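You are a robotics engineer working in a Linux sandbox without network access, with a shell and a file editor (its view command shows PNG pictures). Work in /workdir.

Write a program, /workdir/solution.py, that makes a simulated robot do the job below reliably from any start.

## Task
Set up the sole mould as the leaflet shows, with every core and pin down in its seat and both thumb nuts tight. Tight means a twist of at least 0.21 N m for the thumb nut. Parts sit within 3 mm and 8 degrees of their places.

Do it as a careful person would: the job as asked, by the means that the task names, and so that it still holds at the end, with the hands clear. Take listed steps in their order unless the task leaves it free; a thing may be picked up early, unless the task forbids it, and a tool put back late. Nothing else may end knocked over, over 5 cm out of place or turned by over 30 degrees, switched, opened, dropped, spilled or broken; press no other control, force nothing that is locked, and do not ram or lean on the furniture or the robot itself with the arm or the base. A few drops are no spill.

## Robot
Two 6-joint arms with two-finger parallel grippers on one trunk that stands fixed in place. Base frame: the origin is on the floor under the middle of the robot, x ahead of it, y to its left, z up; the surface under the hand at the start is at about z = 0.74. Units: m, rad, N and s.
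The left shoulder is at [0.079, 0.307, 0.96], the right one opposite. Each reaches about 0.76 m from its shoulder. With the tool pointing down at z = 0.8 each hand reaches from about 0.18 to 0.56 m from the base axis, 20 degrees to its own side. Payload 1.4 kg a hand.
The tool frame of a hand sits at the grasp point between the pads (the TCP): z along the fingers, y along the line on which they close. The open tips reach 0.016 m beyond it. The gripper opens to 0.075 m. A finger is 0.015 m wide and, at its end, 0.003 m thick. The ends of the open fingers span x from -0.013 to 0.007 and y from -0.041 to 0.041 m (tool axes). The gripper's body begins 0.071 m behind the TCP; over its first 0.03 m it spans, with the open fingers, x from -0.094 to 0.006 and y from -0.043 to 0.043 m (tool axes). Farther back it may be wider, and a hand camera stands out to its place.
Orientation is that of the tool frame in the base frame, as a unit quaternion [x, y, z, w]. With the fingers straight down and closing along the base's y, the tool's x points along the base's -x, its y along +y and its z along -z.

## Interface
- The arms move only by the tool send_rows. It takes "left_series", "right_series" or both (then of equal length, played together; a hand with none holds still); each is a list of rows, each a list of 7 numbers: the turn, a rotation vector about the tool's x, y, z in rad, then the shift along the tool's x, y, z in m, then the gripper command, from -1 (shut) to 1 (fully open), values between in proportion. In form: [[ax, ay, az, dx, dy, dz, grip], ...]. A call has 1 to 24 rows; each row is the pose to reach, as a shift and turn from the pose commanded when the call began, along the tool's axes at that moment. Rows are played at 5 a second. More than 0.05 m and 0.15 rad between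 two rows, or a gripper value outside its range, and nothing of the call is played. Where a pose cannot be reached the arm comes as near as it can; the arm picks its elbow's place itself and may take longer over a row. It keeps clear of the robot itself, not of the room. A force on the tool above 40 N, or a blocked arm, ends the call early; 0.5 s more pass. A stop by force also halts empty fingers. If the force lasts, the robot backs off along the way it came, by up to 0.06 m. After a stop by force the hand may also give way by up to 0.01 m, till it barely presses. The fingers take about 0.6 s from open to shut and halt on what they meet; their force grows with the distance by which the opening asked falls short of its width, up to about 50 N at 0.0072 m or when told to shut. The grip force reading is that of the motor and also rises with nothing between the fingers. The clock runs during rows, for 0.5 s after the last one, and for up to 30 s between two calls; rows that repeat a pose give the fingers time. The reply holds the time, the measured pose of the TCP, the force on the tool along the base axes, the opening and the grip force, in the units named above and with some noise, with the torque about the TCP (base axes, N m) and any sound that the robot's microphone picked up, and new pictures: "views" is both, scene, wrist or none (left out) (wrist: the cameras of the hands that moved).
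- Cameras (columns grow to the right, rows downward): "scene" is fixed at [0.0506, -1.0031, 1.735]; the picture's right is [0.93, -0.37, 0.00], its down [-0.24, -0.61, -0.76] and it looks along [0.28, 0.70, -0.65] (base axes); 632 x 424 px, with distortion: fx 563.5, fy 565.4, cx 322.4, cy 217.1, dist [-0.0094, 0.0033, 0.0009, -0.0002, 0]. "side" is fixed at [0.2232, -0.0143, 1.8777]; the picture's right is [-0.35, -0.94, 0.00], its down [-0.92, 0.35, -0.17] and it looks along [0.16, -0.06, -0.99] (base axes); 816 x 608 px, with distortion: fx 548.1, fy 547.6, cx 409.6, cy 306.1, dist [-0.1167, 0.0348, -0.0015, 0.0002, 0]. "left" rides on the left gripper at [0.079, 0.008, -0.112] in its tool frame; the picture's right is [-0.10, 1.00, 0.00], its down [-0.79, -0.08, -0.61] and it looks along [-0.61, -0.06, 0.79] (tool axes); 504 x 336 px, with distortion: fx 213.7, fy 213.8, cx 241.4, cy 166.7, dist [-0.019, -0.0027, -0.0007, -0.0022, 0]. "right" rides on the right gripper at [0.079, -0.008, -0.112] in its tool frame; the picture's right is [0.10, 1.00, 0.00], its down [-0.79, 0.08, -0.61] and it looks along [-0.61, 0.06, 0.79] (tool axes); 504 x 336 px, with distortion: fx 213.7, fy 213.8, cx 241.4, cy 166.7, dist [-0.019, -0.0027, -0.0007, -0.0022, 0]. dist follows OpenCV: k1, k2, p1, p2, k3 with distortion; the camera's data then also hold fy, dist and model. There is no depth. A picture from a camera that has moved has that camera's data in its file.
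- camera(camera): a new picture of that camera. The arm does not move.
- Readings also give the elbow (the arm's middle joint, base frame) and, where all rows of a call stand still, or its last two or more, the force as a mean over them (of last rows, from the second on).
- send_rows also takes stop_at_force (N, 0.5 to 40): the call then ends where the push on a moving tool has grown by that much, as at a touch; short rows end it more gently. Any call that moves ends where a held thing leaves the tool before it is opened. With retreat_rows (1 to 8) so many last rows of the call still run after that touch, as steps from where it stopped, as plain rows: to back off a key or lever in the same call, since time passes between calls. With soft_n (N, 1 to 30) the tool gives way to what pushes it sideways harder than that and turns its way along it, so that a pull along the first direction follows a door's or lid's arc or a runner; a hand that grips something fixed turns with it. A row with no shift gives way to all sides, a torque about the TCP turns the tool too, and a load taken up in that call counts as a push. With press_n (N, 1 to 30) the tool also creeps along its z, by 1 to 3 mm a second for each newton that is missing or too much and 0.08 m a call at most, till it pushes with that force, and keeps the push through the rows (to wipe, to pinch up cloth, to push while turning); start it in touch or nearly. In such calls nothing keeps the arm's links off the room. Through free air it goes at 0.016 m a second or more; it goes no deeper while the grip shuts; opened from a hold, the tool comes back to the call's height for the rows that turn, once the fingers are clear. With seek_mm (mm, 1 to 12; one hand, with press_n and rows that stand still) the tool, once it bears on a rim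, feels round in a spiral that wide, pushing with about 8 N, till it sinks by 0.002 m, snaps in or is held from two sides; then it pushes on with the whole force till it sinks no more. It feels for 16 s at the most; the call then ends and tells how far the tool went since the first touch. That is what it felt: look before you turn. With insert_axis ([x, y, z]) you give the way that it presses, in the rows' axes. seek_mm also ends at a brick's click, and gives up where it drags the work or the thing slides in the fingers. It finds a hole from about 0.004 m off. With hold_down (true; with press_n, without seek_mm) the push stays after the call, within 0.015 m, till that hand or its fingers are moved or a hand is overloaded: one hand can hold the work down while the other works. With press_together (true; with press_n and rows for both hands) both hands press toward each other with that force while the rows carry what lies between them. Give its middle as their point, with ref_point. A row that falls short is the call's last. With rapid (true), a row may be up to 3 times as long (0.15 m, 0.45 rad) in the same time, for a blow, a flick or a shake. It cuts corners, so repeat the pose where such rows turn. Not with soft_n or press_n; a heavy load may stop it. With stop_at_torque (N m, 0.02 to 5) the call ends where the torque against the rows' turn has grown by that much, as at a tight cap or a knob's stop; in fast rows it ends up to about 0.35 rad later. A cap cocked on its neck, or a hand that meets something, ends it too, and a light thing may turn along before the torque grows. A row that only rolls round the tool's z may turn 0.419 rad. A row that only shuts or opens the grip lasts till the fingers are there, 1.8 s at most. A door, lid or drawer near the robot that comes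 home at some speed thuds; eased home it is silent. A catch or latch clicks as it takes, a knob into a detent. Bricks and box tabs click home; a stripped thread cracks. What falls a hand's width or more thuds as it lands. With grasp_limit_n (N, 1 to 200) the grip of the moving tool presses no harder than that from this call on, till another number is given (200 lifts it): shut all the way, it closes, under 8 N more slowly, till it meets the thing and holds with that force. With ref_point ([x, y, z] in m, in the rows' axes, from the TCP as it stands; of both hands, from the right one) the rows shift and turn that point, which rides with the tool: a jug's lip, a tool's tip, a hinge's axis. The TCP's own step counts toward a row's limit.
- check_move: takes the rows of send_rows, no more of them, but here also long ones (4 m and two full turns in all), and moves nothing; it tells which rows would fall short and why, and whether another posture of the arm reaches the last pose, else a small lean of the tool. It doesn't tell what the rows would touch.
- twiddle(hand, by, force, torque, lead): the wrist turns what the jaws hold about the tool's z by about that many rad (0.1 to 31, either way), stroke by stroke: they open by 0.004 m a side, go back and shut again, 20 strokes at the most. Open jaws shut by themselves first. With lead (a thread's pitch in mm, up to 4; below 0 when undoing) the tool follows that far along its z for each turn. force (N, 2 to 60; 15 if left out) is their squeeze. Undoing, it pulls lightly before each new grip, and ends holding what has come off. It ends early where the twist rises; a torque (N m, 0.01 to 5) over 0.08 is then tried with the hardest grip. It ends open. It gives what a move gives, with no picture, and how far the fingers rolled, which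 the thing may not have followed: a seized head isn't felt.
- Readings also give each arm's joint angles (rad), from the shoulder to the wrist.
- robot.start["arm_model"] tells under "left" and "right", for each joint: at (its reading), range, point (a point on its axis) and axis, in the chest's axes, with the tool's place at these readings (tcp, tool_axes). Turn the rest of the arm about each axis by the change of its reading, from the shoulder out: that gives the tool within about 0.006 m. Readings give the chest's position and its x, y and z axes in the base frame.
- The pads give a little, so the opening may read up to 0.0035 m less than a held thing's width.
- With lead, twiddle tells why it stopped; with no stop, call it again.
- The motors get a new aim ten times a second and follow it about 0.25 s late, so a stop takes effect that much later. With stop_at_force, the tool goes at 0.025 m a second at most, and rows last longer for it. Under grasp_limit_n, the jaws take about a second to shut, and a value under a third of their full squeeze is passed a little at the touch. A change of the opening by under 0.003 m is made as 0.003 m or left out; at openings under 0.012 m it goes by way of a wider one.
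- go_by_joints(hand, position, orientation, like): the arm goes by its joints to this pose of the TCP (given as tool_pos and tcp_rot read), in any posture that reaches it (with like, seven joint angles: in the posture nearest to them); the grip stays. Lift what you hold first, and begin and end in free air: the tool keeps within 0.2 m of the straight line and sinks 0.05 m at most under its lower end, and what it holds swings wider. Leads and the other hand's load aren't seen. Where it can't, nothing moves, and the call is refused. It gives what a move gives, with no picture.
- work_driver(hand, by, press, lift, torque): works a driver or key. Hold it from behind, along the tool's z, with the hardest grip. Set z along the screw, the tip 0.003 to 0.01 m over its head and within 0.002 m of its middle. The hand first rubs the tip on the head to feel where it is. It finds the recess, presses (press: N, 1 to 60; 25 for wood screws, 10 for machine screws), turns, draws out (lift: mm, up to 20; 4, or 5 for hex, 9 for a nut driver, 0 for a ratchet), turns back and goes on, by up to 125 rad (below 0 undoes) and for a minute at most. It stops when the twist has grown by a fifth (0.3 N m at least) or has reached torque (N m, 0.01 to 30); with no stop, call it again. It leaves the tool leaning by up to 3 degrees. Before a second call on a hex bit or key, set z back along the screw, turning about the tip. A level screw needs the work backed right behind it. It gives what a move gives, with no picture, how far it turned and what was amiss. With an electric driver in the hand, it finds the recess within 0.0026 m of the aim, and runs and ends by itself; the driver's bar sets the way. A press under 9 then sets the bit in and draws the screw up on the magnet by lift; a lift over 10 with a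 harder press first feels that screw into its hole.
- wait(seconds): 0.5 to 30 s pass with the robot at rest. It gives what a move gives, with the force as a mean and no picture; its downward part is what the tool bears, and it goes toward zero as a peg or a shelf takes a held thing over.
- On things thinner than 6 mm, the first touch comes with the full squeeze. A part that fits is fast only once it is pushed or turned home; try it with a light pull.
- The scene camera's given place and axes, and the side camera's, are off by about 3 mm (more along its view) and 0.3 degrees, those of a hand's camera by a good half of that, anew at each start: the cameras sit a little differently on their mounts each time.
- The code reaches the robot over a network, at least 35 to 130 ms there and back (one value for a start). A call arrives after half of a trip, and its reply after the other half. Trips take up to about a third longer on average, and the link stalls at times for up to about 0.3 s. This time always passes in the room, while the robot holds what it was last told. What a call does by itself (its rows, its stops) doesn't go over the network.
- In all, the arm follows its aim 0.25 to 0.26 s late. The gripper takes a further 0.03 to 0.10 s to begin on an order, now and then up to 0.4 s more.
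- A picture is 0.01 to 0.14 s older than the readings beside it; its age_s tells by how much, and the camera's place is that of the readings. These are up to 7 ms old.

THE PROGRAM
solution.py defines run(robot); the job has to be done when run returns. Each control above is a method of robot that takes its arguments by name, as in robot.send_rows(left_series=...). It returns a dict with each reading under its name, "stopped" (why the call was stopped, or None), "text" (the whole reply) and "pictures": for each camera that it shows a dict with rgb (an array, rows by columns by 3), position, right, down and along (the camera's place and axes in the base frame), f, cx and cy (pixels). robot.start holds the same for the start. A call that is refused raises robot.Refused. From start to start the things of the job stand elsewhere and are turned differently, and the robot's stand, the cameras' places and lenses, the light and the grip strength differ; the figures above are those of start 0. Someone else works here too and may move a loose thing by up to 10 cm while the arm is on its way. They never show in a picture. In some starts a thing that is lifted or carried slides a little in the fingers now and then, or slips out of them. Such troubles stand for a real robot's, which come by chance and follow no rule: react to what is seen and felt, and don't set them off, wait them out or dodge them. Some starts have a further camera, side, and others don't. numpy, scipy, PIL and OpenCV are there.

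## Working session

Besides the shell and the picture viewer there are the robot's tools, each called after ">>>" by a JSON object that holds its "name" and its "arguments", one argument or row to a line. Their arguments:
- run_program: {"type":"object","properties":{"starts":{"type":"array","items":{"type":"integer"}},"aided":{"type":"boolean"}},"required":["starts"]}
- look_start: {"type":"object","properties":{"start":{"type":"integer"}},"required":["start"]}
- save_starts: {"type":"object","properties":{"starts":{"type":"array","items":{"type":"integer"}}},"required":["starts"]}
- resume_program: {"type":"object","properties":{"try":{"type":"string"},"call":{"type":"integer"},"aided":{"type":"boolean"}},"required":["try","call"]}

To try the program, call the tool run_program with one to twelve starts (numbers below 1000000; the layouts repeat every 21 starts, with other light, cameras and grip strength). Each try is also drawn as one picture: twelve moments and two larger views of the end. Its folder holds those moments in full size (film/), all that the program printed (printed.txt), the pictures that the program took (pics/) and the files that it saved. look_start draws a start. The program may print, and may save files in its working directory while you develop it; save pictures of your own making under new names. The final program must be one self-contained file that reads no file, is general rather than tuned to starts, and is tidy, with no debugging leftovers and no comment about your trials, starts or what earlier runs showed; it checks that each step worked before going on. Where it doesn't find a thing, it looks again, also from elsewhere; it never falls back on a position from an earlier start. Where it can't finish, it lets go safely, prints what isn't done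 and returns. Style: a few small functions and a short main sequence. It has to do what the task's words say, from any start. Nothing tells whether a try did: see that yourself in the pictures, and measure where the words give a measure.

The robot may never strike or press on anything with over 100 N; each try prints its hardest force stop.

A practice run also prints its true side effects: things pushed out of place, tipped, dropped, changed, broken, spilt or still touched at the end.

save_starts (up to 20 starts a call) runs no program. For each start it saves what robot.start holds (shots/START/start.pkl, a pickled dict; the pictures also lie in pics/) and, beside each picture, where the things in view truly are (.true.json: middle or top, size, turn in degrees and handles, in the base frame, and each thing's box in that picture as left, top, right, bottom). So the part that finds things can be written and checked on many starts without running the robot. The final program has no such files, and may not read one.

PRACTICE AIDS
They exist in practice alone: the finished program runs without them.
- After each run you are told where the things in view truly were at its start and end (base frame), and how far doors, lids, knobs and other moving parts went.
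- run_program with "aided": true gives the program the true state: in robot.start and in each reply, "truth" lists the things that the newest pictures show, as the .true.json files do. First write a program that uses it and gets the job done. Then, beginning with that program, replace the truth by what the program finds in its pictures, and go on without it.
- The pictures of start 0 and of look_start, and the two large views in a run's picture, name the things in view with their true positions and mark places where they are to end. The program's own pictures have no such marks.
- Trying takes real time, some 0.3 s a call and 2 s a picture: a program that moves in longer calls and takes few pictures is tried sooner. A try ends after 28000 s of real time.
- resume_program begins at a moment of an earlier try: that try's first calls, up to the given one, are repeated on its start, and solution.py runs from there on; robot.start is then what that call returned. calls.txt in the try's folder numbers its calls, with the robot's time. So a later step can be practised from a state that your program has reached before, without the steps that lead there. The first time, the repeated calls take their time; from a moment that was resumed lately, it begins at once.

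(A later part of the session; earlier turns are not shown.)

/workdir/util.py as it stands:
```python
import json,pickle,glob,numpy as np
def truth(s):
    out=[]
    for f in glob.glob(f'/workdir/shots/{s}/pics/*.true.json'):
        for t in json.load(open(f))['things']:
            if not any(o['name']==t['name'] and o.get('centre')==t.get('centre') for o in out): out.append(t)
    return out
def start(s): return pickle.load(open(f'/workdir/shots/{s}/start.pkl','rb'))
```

>>> {"name": "run_program", "arguments": {
  "starts": [2,6,8,12,17,19,29,31],
  "aided": true
}}

```text
start 2: the program ran to its end; ended at 941 s after 529 calls; force stops 0; side effects: none; picture: runs/018_start2/film.png
truly, at the start (base frame, m): heel core middle [0.424, 0.265, 0.75], turned -90.0 degrees; left toe core middle [0.579, 0.392, 0.749], turned -57.0 degrees; size stamp middle [0.402, -0.382, 0.761], turned -99.0 degrees; strap pin middle [0.445, -0.389, 0.761], turned -99.0 degrees; strap pin middle [0.439, -0.429, 0.761], turned -99.0 degrees; left mould ring middle [0.581, 0.153, 0.749], turned -93.0 degrees; heel core middle [0.441, 0.355, 0.75], turned -55.0 degrees; right toe core middle [0.585, 0.273, 0.749], turned -90.0 degrees; size stamp middle [0.395, -0.422, 0.761], turned -99.0 degrees; strap pin middle [0.484, -0.396, 0.761], turned -99.0 degrees; strap pin middle [0.478, -0.435, 0.761], turned -99.0 degrees; right mould ring middle [0.491, -0.256, 0.749], turned -90.0 degrees; sprue bush middle [0.523, -0.423, 0.76], turned -99.0 degrees; thumb nut middle [0.72, 0.307, 0.747], turned -90.0 degrees; thumb nut middle [0.712, 0.382, 0.747], turned -98.0 degrees; pin rack middle [0.46, -0.412, 0.75], turned -99.0 degrees
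truly, at the end (base frame, m): heel core middle [0.525, 0.019, 0.776], turned -90.0 degrees; left toe core middle [0.633, 0.019, 0.775], turned -90.0 degrees; size stamp middle [0.561, 0.019, 0.773], turned 161.0 degrees; strap pin middle [0.587, -0.001, 0.773], turned -89.0 degrees; strap pin middle [0.587, 0.039, 0.773], turned -92.0 degrees; left mould ring middle [0.581, 0.15, 0.749], turned -94.0 degrees; heel core middle [0.525, -0.119, 0.776], turned -90.0 degrees; right toe core middle [0.584, 0.275, 0.749], turned -89.0 degrees; size stamp middle [0.398, -0.42, 0.761], turned -98.0 degrees; strap pin middle [0.487, -0.394, 0.761], turned -99.0 degrees; strap pin middle [0.481, -0.433, 0.761], turned -99.0 degrees; right mould ring middle [0.577, -0.119, 0.781], turned -90.0 degrees; sprue bush middle [0.555, -0.05, 0.772], turned -174.0 degrees; thumb nut middle [0.72, 0.307, 0.747], turned -90.0 degrees; thumb nut middle [0.712, 0.382, 0.747], turned -98.0 degrees; pin rack middle [0.462, -0.41, 0.75], turned -99.0 degrees
left heel core done
right heel core done
left toe core done
left size stamp done
left strap pin of the left sole done
right strap pin of the left sole done
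sprue bush done
right ring done

start 6: the program ran to its end; ended at 1648 s after 782 calls; force stops 0; side effects: none; picture: runs/018_start6/film.png
truly, at the start (base frame, m): heel core middle [0.41, 0.268, 0.75], turned -99.0 degrees; left toe core middle [0.574, 0.384, 0.749], turned -88.0 degrees; size stamp middle [0.496, -0.457, 0.761], turned -63.0 degrees; strap pin middle [0.535, -0.436, 0.761], turned -63.0 degrees; strap pin middle [0.553, -0.472, 0.761], turned -63.0 degrees; left mould ring middle [0.526, 0.177, 0.749], turned -90.0 degrees; heel core middle [0.459, 0.367, 0.75], turned -43.0 degrees; right toe core middle [0.575, 0.305, 0.749], turned -109.0 degrees; size stamp middle [0.514, -0.492, 0.761], turned -63.0 degrees; strap pin middle [0.571, -0.418, 0.761], turned -63.0 degrees; strap pin middle [0.589, -0.454, 0.761], turned -63.0 degrees; right mould ring middle [0.46, -0.266, 0.749], turned -112.0 degrees; sprue bush middle [0.617, -0.417, 0.76], turned -63.0 degrees; thumb nut middle [0.692, 0.298, 0.747], turned -83.0 degrees; thumb nut middle [0.663, 0.397, 0.747], turned -81.0 degrees; pin rack middle [0.56, -0.446, 0.75], turned -63.0 degrees
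truly, at the end (base frame, m): heel core middle [0.525, -0.119, 0.776], turned -90.0 degrees; left toe core middle [0.632, 0.019, 0.775], turned -89.0 degrees; size stamp middle [0.561, 0.019, 0.773], turned 36.0 degrees; strap pin middle [0.587, 0.039, 0.773], turned -9.0 degrees; strap pin middle [0.587, -0.001, 0.773], turned -15.0 degrees; left mould ring middle [0.527, 0.176, 0.749], turned -89.0 degrees; heel core middle [0.524, 0.019, 0.776], turned -89.0 degrees; right toe core middle [0.575, 0.305, 0.749], turned -109.0 degrees; size stamp middle [0.513, -0.491, 0.761], turned -64.0 degrees; strap pin middle [0.569, -0.419, 0.761], turned -64.0 degrees; strap pin middle [0.587, -0.454, 0.761], turned -63.0 degrees; right mould ring middle [0.578, -0.118, 0.781], turned -90.0 degrees; sprue bush middle [0.621, -0.419, 0.768], turned -80.0 degrees; thumb nut middle [0.692, 0.298, 0.747], turned -83.0 degrees; thumb nut middle [0.663, 0.397, 0.747], turned -81.0 degrees; pin rack middle [0.559, -0.446, 0.75], turned -63.0 degrees
left heel core done
right heel core done
left toe core done
left size stamp done
left strap pin of the left sole done
right strap pin of the left sole done
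sprue bush FAILED no grip reaches it
right ring done

start 8: the program ran to its end; ended at 1255 s after 576 calls; force stops 1, the hardest at 40 N; side effects: none; picture: runs/018_start8/film.png
truly, at the start (base frame, m): heel core middle [0.357, 0.202, 0.75], turned -88.0 degrees; left toe core middle [0.598, 0.416, 0.749], turned -97.0 degrees; size stamp middle [0.487, -0.429, 0.761], turned -63.0 degrees; strap pin middle [0.526, -0.409, 0.761], turned -63.0 degrees; strap pin middle [0.544, -0.445, 0.761], turned -63.0 degrees; left mould ring middle [0.546, 0.158, 0.749], turned -91.0 degrees; heel core middle [0.477, 0.404, 0.75], turned -85.0 degrees; right toe core middle [0.576, 0.311, 0.749], turned -94.0 degrees; size stamp middle [0.505, -0.465, 0.761], turned -63.0 degrees; strap pin middle [0.562, -0.391, 0.761], turned -63.0 degrees; strap pin middle [0.58, -0.426, 0.761], turned -63.0 degrees; right mould ring middle [0.538, -0.273, 0.749], turned -90.0 degrees; sprue bush middle [0.608, -0.389, 0.76], turned -63.0 degrees; thumb nut middle [0.747, 0.301, 0.747], turned -76.0 degrees; thumb nut middle [0.696, 0.262, 0.747], turned -94.0 degrees; pin rack middle [0.551, -0.419, 0.75], turned -63.0 degrees
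truly, at the end (base frame, m): heel core middle [0.524, 0.019, 0.776], turned -91.0 degrees; left toe core middle [0.633, 0.019, 0.775], turned -90.0 degrees; size stamp middle [0.561, 0.019, 0.773], turned -83.0 degrees; strap pin middle [0.448, -0.381, 0.746], turned 153.0 degrees; strap pin middle [0.587, -0.001, 0.773], turned -20.0 degrees; left mould ring middle [0.546, 0.157, 0.749], turned -91.0 degrees; heel core middle [0.524, -0.119, 0.776], turned -89.0 degrees; right toe core middle [0.576, 0.311, 0.749], turned -94.0 degrees; size stamp middle [0.504, -0.466, 0.761], turned -62.0 degrees; strap pin middle [0.56, -0.391, 0.761], turned -60.0 degrees; strap pin middle [0.578, -0.427, 0.761], turned -63.0 degrees; right mould ring middle [0.554, -0.136, 0.796], turned -89.0 degrees; sprue bush middle [0.555, -0.05, 0.772], turned -139.0 degrees; thumb nut middle [0.747, 0.301, 0.747], turned -76.0 degrees; thumb nut middle [0.696, 0.262, 0.747], turned -94.0 degrees; pin rack middle [0.55, -0.419, 0.75], turned -62.0 degrees
left heel core done
right heel core done
left toe core done
left size stamp done
left strap pin of the left sole FAILED it is nowhere to be seen
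right strap pin of the left sole done
sprue bush done
right ring FAILED it is nowhere to be seen

start 12: the program ran to its end; ended at 1273 s after 674 calls; force stops 0; side effects: none; picture: runs/018_start12/film.png
truly, at the start (base frame, m): heel core middle [0.39, 0.225, 0.75], turned -136.0 degrees; left toe core middle [0.58, 0.396, 0.749], turned -53.0 degrees; size stamp middle [0.472, -0.393, 0.761], turned -120.0 degrees; strap pin middle [0.51, -0.416, 0.761], turned -120.0 degrees; strap pin middle [0.49, -0.45, 0.761], turned -120.0 degrees; left mould ring middle [0.567, 0.16, 0.749], turned -84.0 degrees; heel core middle [0.415, 0.384, 0.75], turned -96.0 degrees; right toe core middle [0.553, 0.28, 0.749], turned -82.0 degrees; size stamp middle [0.452, -0.428, 0.761], turned -120.0 degrees; strap pin middle [0.545, -0.436, 0.761], turned -120.0 degrees; strap pin middle [0.525, -0.47, 0.761], turned -120.0 degrees; right mould ring middle [0.592, -0.242, 0.749], turned -99.0 degrees; sprue bush middle [0.571, -0.474, 0.76], turned -120.0 degrees; thumb nut middle [0.684, 0.258, 0.747], turned -91.0 degrees; thumb nut middle [0.654, 0.32, 0.747], turned -52.0 degrees; pin rack middle [0.516, -0.442, 0.75], turned -120.0 degrees
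truly, at the end (base frame, m): heel core middle [0.524, 0.019, 0.776], turned -90.0 degrees; left toe core middle [0.632, 0.019, 0.775], turned -90.0 degrees; size stamp middle [0.561, 0.019, 0.773], turned 122.0 degrees; strap pin middle [0.587, -0.001, 0.773], turned -15.0 degrees; strap pin middle [0.587, 0.039, 0.773], turned -30.0 degrees; left mould ring middle [0.567, 0.16, 0.749], turned -84.0 degrees; heel core middle [0.524, -0.119, 0.776], turned -90.0 degrees; right toe core middle [0.553, 0.28, 0.749], turned -82.0 degrees; size stamp middle [0.451, -0.429, 0.761], turned -118.0 degrees; strap pin middle [0.544, -0.436, 0.761], turned -117.0 degrees; strap pin middle [0.524, -0.471, 0.761], turned -119.0 degrees; right mould ring middle [0.577, -0.119, 0.781], turned -90.0 degrees; sprue bush middle [0.554, -0.05, 0.772], turned -64.0 degrees; thumb nut middle [0.684, 0.258, 0.747], turned -91.0 degrees; thumb nut middle [0.654, 0.32, 0.747], turned -52.0 degrees; pin rack middle [0.515, -0.443, 0.75], turned -120.0 degrees
left heel core done
right heel core done
left toe core done
left size stamp done
left strap pin of the left sole done
right strap pin of the left sole done
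sprue bush done
right ring done

start 17: the program ran to its end; ended at 956 s after 490 calls; force stops 0; side effects: none; picture: runs/018_start17/film.png
truly, at the start (base frame, m): heel core middle [0.42, 0.189, 0.75], turned -136.0 degrees; left toe core middle [0.584, 0.392, 0.749], turned -79.0 degrees; size stamp middle [0.364, -0.416, 0.761], turned -81.0 degrees; strap pin middle [0.408, -0.409, 0.761], turned -81.0 degrees; strap pin middle [0.414, -0.449, 0.761], turned -81.0 degrees; left mould ring middle [0.616, 0.164, 0.749], turned -94.0 degrees; heel core middle [0.376, 0.276, 0.75], turned -100.0 degrees; right toe core middle [0.548, 0.292, 0.749], turned -99.0 degrees; size stamp middle [0.37, -0.456, 0.761], turned -81.0 degrees; strap pin middle [0.447, -0.403, 0.761], turned -81.0 degrees; strap pin middle [0.453, -0.442, 0.761], turned -81.0 degrees; right mould ring middle [0.587, -0.252, 0.749], turned -88.0 degrees; sprue bush middle [0.492, -0.416, 0.76], turned -81.0 degrees; thumb nut middle [0.615, 0.278, 0.747], turned -108.0 degrees; thumb nut middle [0.694, 0.265, 0.747], turned -108.0 degrees; pin rack middle [0.429, -0.426, 0.75], turned -81.0 degrees
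truly, at the end (base frame, m): heel core middle [0.525, -0.12, 0.776], turned -89.0 degrees; left toe core middle [0.632, 0.019, 0.775], turned -89.0 degrees; size stamp middle [0.561, 0.019, 0.773], turned 146.0 degrees; strap pin middle [0.587, 0.039, 0.773], turned 13.0 degrees; strap pin middle [0.587, -0.001, 0.773], turned -77.0 degrees; left mould ring middle [0.616, 0.164, 0.749], turned -94.0 degrees; heel core middle [0.524, 0.019, 0.776], turned -90.0 degrees; right toe core middle [0.548, 0.292, 0.749], turned -99.0 degrees; size stamp middle [0.36, -0.445, 0.768], turned -17.0 degrees; strap pin middle [0.44, -0.401, 0.761], turned -85.0 degrees; strap pin middle [0.444, -0.441, 0.761], turned -85.0 degrees; right mould ring middle [0.577, -0.119, 0.781], turned -90.0 degrees; sprue bush middle [0.555, -0.05, 0.772], turned -51.0 degrees; thumb nut middle [0.615, 0.278, 0.747], turned -108.0 degrees; thumb nut middle [0.694, 0.265, 0.747], turned -108.0 degrees; leaflet middle [0.833, -0.134, 0.873], turned -92.0 degrees
left heel core done
right heel core done
left toe core done
left size stamp done
left strap pin of the left sole done
right strap pin of the left sole done
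sprue bush done
right ring done

start 19: the program ran to its end; ended at 1077 s after 466 calls; force stops 0; side effects: none; picture: runs/018_start19/film.png
truly, at the start (base frame, m): heel core middle [0.404, 0.191, 0.75], turned -84.0 degrees; left toe core middle [0.571, 0.389, 0.749], turned -78.0 degrees; size stamp middle [0.428, -0.455, 0.761], turned -73.0 degrees; strap pin middle [0.47, -0.442, 0.761], turned -73.0 degrees; strap pin middle [0.482, -0.48, 0.761], turned -73.0 degrees; left mould ring middle [0.592, 0.154, 0.749], turned -84.0 degrees; heel core middle [0.468, 0.265, 0.75], turned -60.0 degrees; right toe core middle [0.577, 0.283, 0.749], turned -105.0 degrees; size stamp middle [0.44, -0.493, 0.761], turned -73.0 degrees; strap pin middle [0.508, -0.43, 0.761], turned -73.0 degrees; strap pin middle [0.52, -0.468, 0.761], turned -73.0 degrees; right mould ring middle [0.544, -0.316, 0.749], turned -89.0 degrees; sprue bush middle [0.554, -0.437, 0.76], turned -73.0 degrees; thumb nut middle [0.694, 0.262, 0.747], turned -87.0 degrees; thumb nut middle [0.756, 0.26, 0.747], turned -63.0 degrees; pin rack middle [0.493, -0.456, 0.75], turned -73.0 degrees
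truly, at the end (base frame, m): heel core middle [0.524, 0.019, 0.776], turned -90.0 degrees; left toe core middle [0.632, 0.02, 0.775], turned -90.0 degrees; size stamp middle [0.448, -0.452, 0.769], turned -45.0 degrees; strap pin middle [0.471, -0.456, 0.766], turned 1.0 degrees; strap pin middle [0.482, -0.479, 0.761], turned -74.0 degrees; left mould ring middle [0.592, 0.154, 0.749], turned -84.0 degrees; heel core middle [0.524, -0.119, 0.776], turned -90.0 degrees; right toe core middle [0.577, 0.283, 0.749], turned -105.0 degrees; size stamp middle [0.439, -0.49, 0.761], turned -74.0 degrees; strap pin middle [0.509, -0.429, 0.761], turned -74.0 degrees; strap pin middle [0.52, -0.468, 0.761], turned -74.0 degrees; right mould ring middle [0.577, -0.119, 0.781], turned -90.0 degrees; sprue bush middle [0.555, -0.05, 0.772], turned 11.0 degrees; thumb nut middle [0.694, 0.262, 0.747], turned -87.0 degrees; thumb nut middle [0.756, 0.26, 0.747], turned -63.0 degrees; leaflet middle [0.85, -0.037, 0.873], turned -85.0 degrees
left heel core done
right heel core done
left toe core done
left size stamp FAILED no grip reaches it
left strap pin of the left sole FAILED no grip reaches it
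right strap pin of the left sole FAILED no grip reaches it
sprue bush done
right ring done

start 29: the program ran to its end; ended at 1100 s after 588 calls; force stops 0; side effects: none; picture: runs/018_start29/film.png
truly, at the start (base frame, m): heel core middle [0.357, 0.202, 0.75], turned -88.0 degrees; left toe core middle [0.598, 0.416, 0.749], turned -97.0 degrees; size stamp middle [0.487, -0.429, 0.761], turned -63.0 degrees; strap pin middle [0.526, -0.409, 0.761], turned -63.0 degrees; strap pin middle [0.544, -0.445, 0.761], turned -63.0 degrees; left mould ring middle [0.546, 0.158, 0.749], turned -91.0 degrees; heel core middle [0.477, 0.404, 0.75], turned -85.0 degrees; right toe core middle [0.576, 0.311, 0.749], turned -94.0 degrees; size stamp middle [0.505, -0.465, 0.761], turned -63.0 degrees; strap pin middle [0.562, -0.391, 0.761], turned -63.0 degrees; strap pin middle [0.58, -0.426, 0.761], turned -63.0 degrees; right mould ring middle [0.538, -0.273, 0.749], turned -90.0 degrees; sprue bush middle [0.608, -0.389, 0.76], turned -63.0 degrees; thumb nut middle [0.747, 0.301, 0.747], turned -76.0 degrees; thumb nut middle [0.696, 0.262, 0.747], turned -94.0 degrees; pin rack middle [0.551, -0.419, 0.75], turned -63.0 degrees
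truly, at the end (base frame, m): heel core middle [0.525, 0.019, 0.776], turned -89.0 degrees; left toe core middle [0.632, 0.019, 0.775], turned -90.0 degrees; size stamp middle [0.561, 0.019, 0.773], turned 118.0 degrees; strap pin middle [0.587, 0.039, 0.773], turned -43.0 degrees; strap pin middle [0.587, -0.001, 0.773], turned 10.0 degrees; left mould ring middle [0.546, 0.158, 0.749], turned -91.0 degrees; heel core middle [0.524, -0.119, 0.776], turned -91.0 degrees; right toe core middle [0.576, 0.311, 0.749], turned -94.0 degrees; size stamp middle [0.502, -0.458, 0.761], turned -69.0 degrees; strap pin middle [0.563, -0.388, 0.761], turned -67.0 degrees; strap pin middle [0.579, -0.424, 0.761], turned -65.0 degrees; right mould ring middle [0.578, -0.119, 0.781], turned -90.0 degrees; sprue bush middle [0.555, -0.05, 0.772], turned 70.0 degrees; thumb nut middle [0.747, 0.301, 0.747], turned -76.0 degrees; thumb nut middle [0.696, 0.262, 0.747], turned -94.0 degrees; pin rack middle [0.551, -0.415, 0.75], turned -66.0 degrees
left heel core done
right heel core done
left toe core done
left size stamp done
left strap pin of the left sole done
right strap pin of the left sole done
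sprue bush done
right ring done

start 31: the program ran to its end; ended at 942 s after 476 calls; force stops 0; side effects: none; picture: runs/018_start31/film.png
truly, at the start (base frame, m): heel core middle [0.369, 0.181, 0.75], turned -98.0 degrees; left toe core middle [0.586, 0.389, 0.749], turned -80.0 degrees; size stamp middle [0.362, -0.409, 0.761], turned -86.0 degrees; strap pin middle [0.406, -0.406, 0.761], turned -86.0 degrees; strap pin middle [0.408, -0.446, 0.761], turned -86.0 degrees; left mould ring middle [0.681, 0.158, 0.749], turned -87.0 degrees; heel core middle [0.448, 0.224, 0.75], turned -90.0 degrees; right toe core middle [0.549, 0.281, 0.749], turned -100.0 degrees; size stamp middle [0.364, -0.449, 0.761], turned -86.0 degrees; strap pin middle [0.445, -0.404, 0.761], turned -86.0 degrees; strap pin middle [0.448, -0.443, 0.761], turned -86.0 degrees; right mould ring middle [0.583, -0.303, 0.749], turned -90.0 degrees; sprue bush middle [0.489, -0.421, 0.76], turned -86.0 degrees; thumb nut middle [0.761, 0.258, 0.747], turned -84.0 degrees; thumb nut middle [0.755, 0.37, 0.747], turned -94.0 degrees; pin rack middle [0.425, -0.425, 0.75], turned -86.0 degrees
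truly, at the end (base frame, m): heel core middle [0.525, 0.019, 0.776], turned -90.0 degrees; left toe core middle [0.632, 0.019, 0.775], turned -90.0 degrees; size stamp middle [0.561, 0.019, 0.773], turned -168.0 degrees; strap pin middle [0.587, 0.039, 0.773], turned -27.0 degrees; strap pin middle [0.575, 0.011, 0.787], turned -90.0 degrees; left mould ring middle [0.681, 0.158, 0.749], turned -87.0 degrees; heel core middle [0.525, -0.119, 0.776], turned -89.0 degrees; right toe core middle [0.549, 0.281, 0.749], turned -100.0 degrees; size stamp middle [0.367, -0.446, 0.761], turned -88.0 degrees; strap pin middle [0.448, -0.402, 0.761], turned -87.0 degrees; strap pin middle [0.45, -0.442, 0.761], turned -88.0 degrees; right mould ring middle [0.55, -0.114, 0.781], turned -91.0 degrees; sprue bush middle [0.555, -0.05, 0.772], turned -102.0 degrees; thumb nut middle [0.761, 0.258, 0.747], turned -84.0 degrees; thumb nut middle [0.755, 0.37, 0.747], turned -94.0 degrees; pin rack middle [0.427, -0.423, 0.75], turned -87.0 degrees
left heel core done
right heel core done
left toe core done
left size stamp done
left strap pin of the left sole done
right strap pin of the left sole FAILED it is nowhere to be seen
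sprue bush done
right ring FAILED no grip reaches it
```

```bash
cd /workdir; ls; wc -l src/*.py; cat build.sh; ls runs 2>/dev/null | tail
```

```text
build.sh
dev.py
ed.py
exp
kin0.py
mock.py
old
pics
runs
shots
solution.py
src
start0
util.py
v
  182 src/arm.py
  519 src/job.py
  155 src/kin.py
   39 src/log.py
  148 src/plan.py
  179 src/shapes.py
  247 src/vision.py
  264 src/world.py
 1733 total
#!/bin/bash
cd /workdir
cat src/kin.py src/log.py src/shapes.py src/vision.py src/world.py src/arm.py src/plan.py src/job.py $1 > solution.py
python3 -c "import ast;ast.parse(open('solution.py').read())" && wc -l solution.py
018_start17
018_start19
018_start2
018_start29
018_start31
018_start6
018_start8
mock0
mock2
mock8
```

```bash
cd /workdir; cat dev.py; cat ed.py
```

```text
import sys,os,glob,json,pickle,time
sys.path.insert(0,'/workdir')
from util import *
for _f in ('kin','log','shapes','vision','world','arm','plan','job'):
    if os.path.exists(f'/workdir/src/{_f}.py'): exec(compile(open(f'/workdir/src/{_f}.py').read(),f'src/{_f}.py','exec'))
np.set_printoptions(suppress=True,linewidth=200,precision=4)
def raw(v): return np.clip(v.rgb,0,255).astype(np.uint8)
def ortho(v,T,xr,yr,res):
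    xs=np.arange(xr[0],xr[1],res);ys=np.arange(yr[1],yr[0],-res)
    X,Y=np.meshgrid(xs,ys)
    uv=v.project(apply(T,np.stack([X,Y,0*X],-1))).astype(np.float32)
    return cv2.remap(raw(v),uv[...,0],uv[...,1],cv2.INTER_CUBIC)
def save(name,im,k=1):
    if k!=1: im=cv2.resize(im,None,fx=k,fy=k,interpolation=cv2.INTER_CUBIC if k>1 else cv2.INTER_AREA)
    cv2.imwrite(f'/workdir/v/{name}.png',im[...,::-1] if im.ndim==3 else im)
def grid(ims,n):
    ims=list(ims)
    while len(ims)%n: ims.append(np.zeros_like(ims[0]))
    return np.vstack([np.hstack(ims[i:i+n]) for i in range(0,len(ims),n)])
def load(run):
    f=open(sorted(glob.glob(f'/workdir/runs/{run}/log.pkl')+glob.glob(f'/workdir/runs/{run}*/log.pkl'),key=len)[0],'rb');L=[]
    while True:
        try: L.append(pickle.load(f))
        except Exception: return L
gam=lambda im,g=0.6:(255*(im/255.)**g).astype(np.uint8)
def draw(v,E,k=3,g=0.7,col=(255,0,0),im=None):
    if im is None: im=cv2.resize(gam(raw(v),g),None,fx=k,fy=k,interpolation=cv2.INTER_CUBIC)
    at=v.project(E[:,:3]);at=at[lookup(v.blocked,at)==0]
    for u in np.rint((at+0.5)*k-0.5).astype(int):
        if 0<=u[0]<im.shape[1] and 0<=u[1]<im.shape[0]: im[u[1]:u[1]+1+(k>3),u[0]:u[0]+1+(k>3)]=col
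    return im
class Fake:
    def __init__(s,st): s.start=st
def true_world(s):
    w=World(Fake(start(s)));w.put(w.plate,flat(0.579,-0.05,TABLE,-np.pi/2));tr=truth(s)
    key=lambda n:'heel' if 'heel' in n else 'nut' if 'nut' in n else n.replace('mould ','')
    for t in w.things[1:]:
        if t.parent is None:
            for o in tr:
                if key(o['name'])==key(t.name): w.put(t,flat(*o['centre'][:2],TABLE,o['yaw']*DEG));tr.remove(o);break
    return w
def lean_of(H): return np.arctan2(-H[2,0],-H[2,2])/DEG
def fmt(x,k=1000,d=1): return '['+' '.join(f'{v*k:.{d}f}' for v in x)+']'
def xyz(T): return fmt(T[:3,3])+f' yaw {np.arctan2(T[1,0],T[0,0])/DEG:.0f} tilt {np.arccos(np.clip(T[2,2],-1,1))/DEG:.1f}'
def story(run,a=0,b=10**9,kinds=None,L=None):
    for n,g,r,c in L or load(run):
        if not a<=c<=b: continue
        if r and r.get('stopped'): print(c,'STOPPED',r['stopped'])
        if r and n!='start':
            for k in r:
                if 'sound' in k or 'heard' in k: print(c,k,r[k])
        if kinds and n not in kinds.split(): continue
        if n=='learn': print(c,n,g['thing'],f"sur {g['surprise']:.0f} sh {g['share']:.2f} len {g['length']:.0f}",fmt(g['motion']))
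        elif n=='state': print(c,n,g['hand'][0],fmt(g['tool'][:3,3]),'q',fmt(g['q'],1000,0),'lag',fmt(g['aim']-g['rest'],1000,0),f"{g['opening']*1000:.1f}")
        elif n=='plan': print(c,n,g['thing'],g['hand'],f"lean {lean_of(g['hold']):.0f} head {g['grip'][2]/DEG:.0f} cost {g['cost']:.1f}",g['final'])
        elif n=='look': print(c,n,g['hand'],g['seen'])
        elif r is None and n!='send':
            print(c,n,*[f'{k}='+(xyz(v) if getattr(v,'shape',0)==(4,4) else fmt(v) if isinstance(v,np.ndarray) else f'{v:.3g}' if isinstance(v,float) else str(v)) for k,v in g.items() if k not in('weighted','q','hand','held')])
KINDS={t.name:t.kind for t in list_seats(None,None)};KINDS.update({'plate':PLATE,'pin rack':RACK})
def looks(run,L=None):
    out={};pic=None
    for n,g,r,c in L or load(run):
        if n=='camera': pic=r['pictures'][g['camera']];tr=r.get('truth')
        if n=='look': out[c]=dict(g,pic=pic,truth=tr,c=c)
    return out
def view_of(g):
    v=View(g['pic']);v.T=g['cam'];v.blocked=hand_mask(v,g['tool'],g['opening']);return v
def overlay(g,k=2,crop=None,lines=True,gm=0.7):
    v=view_of(g);im=cv2.resize(gam(g['pic']['rgb'],gm),None,fx=k,fy=k,interpolation=cv2.INTER_CUBIC)
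    if lines:
        for n,T in g['things'].items(): draw(v,v.edges(KINDS[n].layers,T),k,im=im,col=(0,255,255) if n==g['held'] else (255,0,0))
    if crop: im=np.ascontiguousarray(im[crop[1]*k:crop[3]*k,crop[0]*k:crop[2]*k])
    cv2.putText(im,str(g['c']),(3,16),0,0.6,(255,255,0),2);return im
KEY=lambda n:next(k for k in ['heel','left toe','right toe','stamp','strap','bush','left ring','right ring','nut','rack','plate',''] if k in n.replace('mould ',''))
MID={'heel':(0,-0.0005,.0105),'left toe':(0,0,.0095),'right toe':(0,0,.0095),'stamp':(0,0,.0145),'strap':(0,0,.015),'bush':(0,0,.014),'left ring':(0,-0.0018,.009),'right ring':(0,-0.0018,.009),'nut':(0,0,.0075),'rack':(0,0,0.01)}
def true_of(g,name,T=None):
    T=g['things'][name] if T is None else T;p=apply(flat(0.579,-0.05,TABLE,-np.pi/2)@inv(g['things']['plate'])@T,MID[KEY(name)]);C=[o for o in g['truth'] or [] if KEY(o['name'])==KEY(name) and 'centre' in o]
    if C:
        o=min(C,key=lambda o:np.linalg.norm(o['centre']-p));return o,np.array(o['centre'])-p
    return None,None
def heldstory(run,L=None,a=0,b=10**9):
    last=None;LK=looks(run,L)
    for c,g in LK.items():
        if g['held'] and a<=c<=b:
            o,d=true_of(g,g['held']);T=g['things'][g['held']]
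            if g['held']!=last: print();print(g['held'],end=': ');prev=None
            last=g['held']
            if o is None: print(c,'none',end=' | ');continue
            cur=np.r_[d*1000,(o['tilt']-np.arccos(min(1,T[2,2]))/DEG)/1.5]
            if prev is None or np.abs(cur-prev).max()>1.3: print(c,fmt(d),f"t{o['tilt']:.0f}/{np.arccos(min(1,T[2,2]))/DEG:.0f}",end=' | ');prev=cur
    print()
def slides(run,L=None,thr=1.5):
    """true in-hand change from the first picture after the grasp"""
    L=L or load(run);LK=looks(run,L);took=[(c,g) for n,g,r,c in L if n=='took']
    for c0,t in took:
        out=[];prev=None
        for c,g in LK.items():
            if c<c0: continue
            if c>c0 and g['held']!=t['thing']: break
            if g['q'][2]<-0.98: continue
            T=g['tool']@t['local'];o,d=true_of(g,t['thing'],T)
            if o is None or np.linalg.norm(d)>0.03: continue
            dy=(o['yaw']-yaw_of(T)/DEG+180)%360-180
            cur=np.r_[d*1000,(o['tilt']-np.arccos(min(1,T[2,2]))/DEG)/1.5]
            if prev is None or np.abs(cur-prev).max()>thr: out.append(f"{c} z{T[2,3]*1000:.0f} {fmt(d,1000,0)} t{o['tilt']:.0f}/{np.arccos(min(1,T[2,2]))/DEG:.0f}");prev=cur
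        print(KEY(t['thing']),' | '.join(out[:6]))
def troubles(pat,extra='slid'):
    for d in sorted(glob.glob(f'/workdir/runs/{pat}_start*'),key=lambda d:int(d.split('start')[-1].split('_')[0])):
        L=load(d.split('/')[-1]);out=[];last=None
        for n,g,r,c in L:
            t=None
            if r and n!='start' and r.get('heard'): t=f"<{r['heard']}>"
            if n=='trouble': t=f"{KEY(g['thing'])}: {g['text'].split('): ')[-1][:28]}"
            if n=='slid' and 'slid' in extra: t=f"SLID {KEY(g['thing'])} {g['near']:.2f}>{g['far']:.2f} {fmt(g['by'],1000,0)}"
            if t: out.append(f'{c}' if t==last else f'| {c} {t}');last=t
        print(d.split('/')[-1],*out)
def runs_of(pat): return [d.split('/')[-1] for d in sorted(glob.glob(f'/workdir/runs/{pat}_start*'),key=lambda d:int(d.split('start')[-1].split('_')[0]))]
def entries(pat):
    """per part: pushes of each entry"""
    for run in runs_of(pat):
        out='';n_trim=0
        for n,g,r,c in load(run):
            if n=='took': out+=' '+KEY(g['thing']).split()[-1][:2]+':';n_trim=0
            if n=='trim': n_trim+=1
            if n=='lowered': out+=f'({n_trim})';n_trim=0
            if n=='pushed': out+='p'
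        print(run,out,c)
def recov(pat):
    for run in runs_of(pat) or [pat]:
        L=load(run);out='';tr=None;last=None;things=None
        for n,g,r,c in L:
            if n=='camera' and g['camera'] in SIDE: tr=r.get('truth')
            if n=='look': things=g['things']
            t=None
            if n=='trouble': t=g['text'].split('): ')[-1].replace('it is ','').replace('the hand ','')[:16];t=('\n  '+KEY(g['thing'])+' ' if t=='dropped' else '')+t
            if n=='found':
                o,d=true_of(dict(things=things,truth=tr),g['thing'],g['T']) if tr else (None,None)
                t=f"FOUND {g['spot'] or ''} t{np.arccos(np.clip(g['T'][2,2],-1,1))/DEG:.0f}"+(f"/{o['tilt']} {fmt(d,1000,0)}" if o else '')
            if n=='plan': t=f"plan {g['hand'][0]}{np.arctan2(-g['hold'][2,0],-g['hold'][2,2])/DEG:.0f}{'F' if g['final'] else ''}"
            if n in('took','lowered','drag'): t=n[:3]
            if t and t!=last: out+=f'|{c} {t}'
            last=t or last
        print(run,out[:1500])
def crop(g,name,w=50,T=None,size=300,lines=False,gm=0.8):
    v=view_of(g);T=g['things'][name] if T is None else T;u=v.project(apply(T,UP*0.015)).astype(int);k=size//(2*w)
    im=cv2.resize(gam(g['pic']['rgb'],gm),None,fx=k,fy=k,interpolation=cv2.INTER_CUBIC)
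    if lines: draw(v,v.edges(KINDS[name].layers,T),k,im=im)
    u=np.clip(u,0,[503,335])*k;im=cv2.copyMakeBorder(im,w*k,w*k,w*k,w*k,0)[u[1]:u[1]+2*w*k,u[0]:u[0]+2*w*k]
    im=cv2.resize(im,(size,size));cv2.putText(im,str(g['c']),(3,16),0,0.6,(255,255,0),2);return im
def sub(f,a,b,n=1):
    p=f'/workdir/src/{f}.py';s=open(p).read()
    assert s.count(a)>=1,(f,a)
    assert n==0 or s.count(a)==n,(f,a,s.count(a))
    open(p,'w').write(s.replace(a,b))
def fn(f,name,new):
    """replaces a function or method"""
    import ast
    p=f'/workdir/src/{f}.py';s=open(p).read();L=s.split('\n')
    N=[n for n in ast.walk(ast.parse(s)) if isinstance(n,(ast.FunctionDef,ast.ClassDef)) and n.name==name]
    assert len(N)==1,(name,len(N));n=N[0]
    a=min([n.lineno]+[d.lineno for d in n.decorator_list])-1;b=n.end_lineno
    if not new:
        while L[a-1]=='': a-=1
    open(p,'w').write('\n'.join(L[:a]+(new.strip('\n').split('\n') if new else [])+L[b:]))
```

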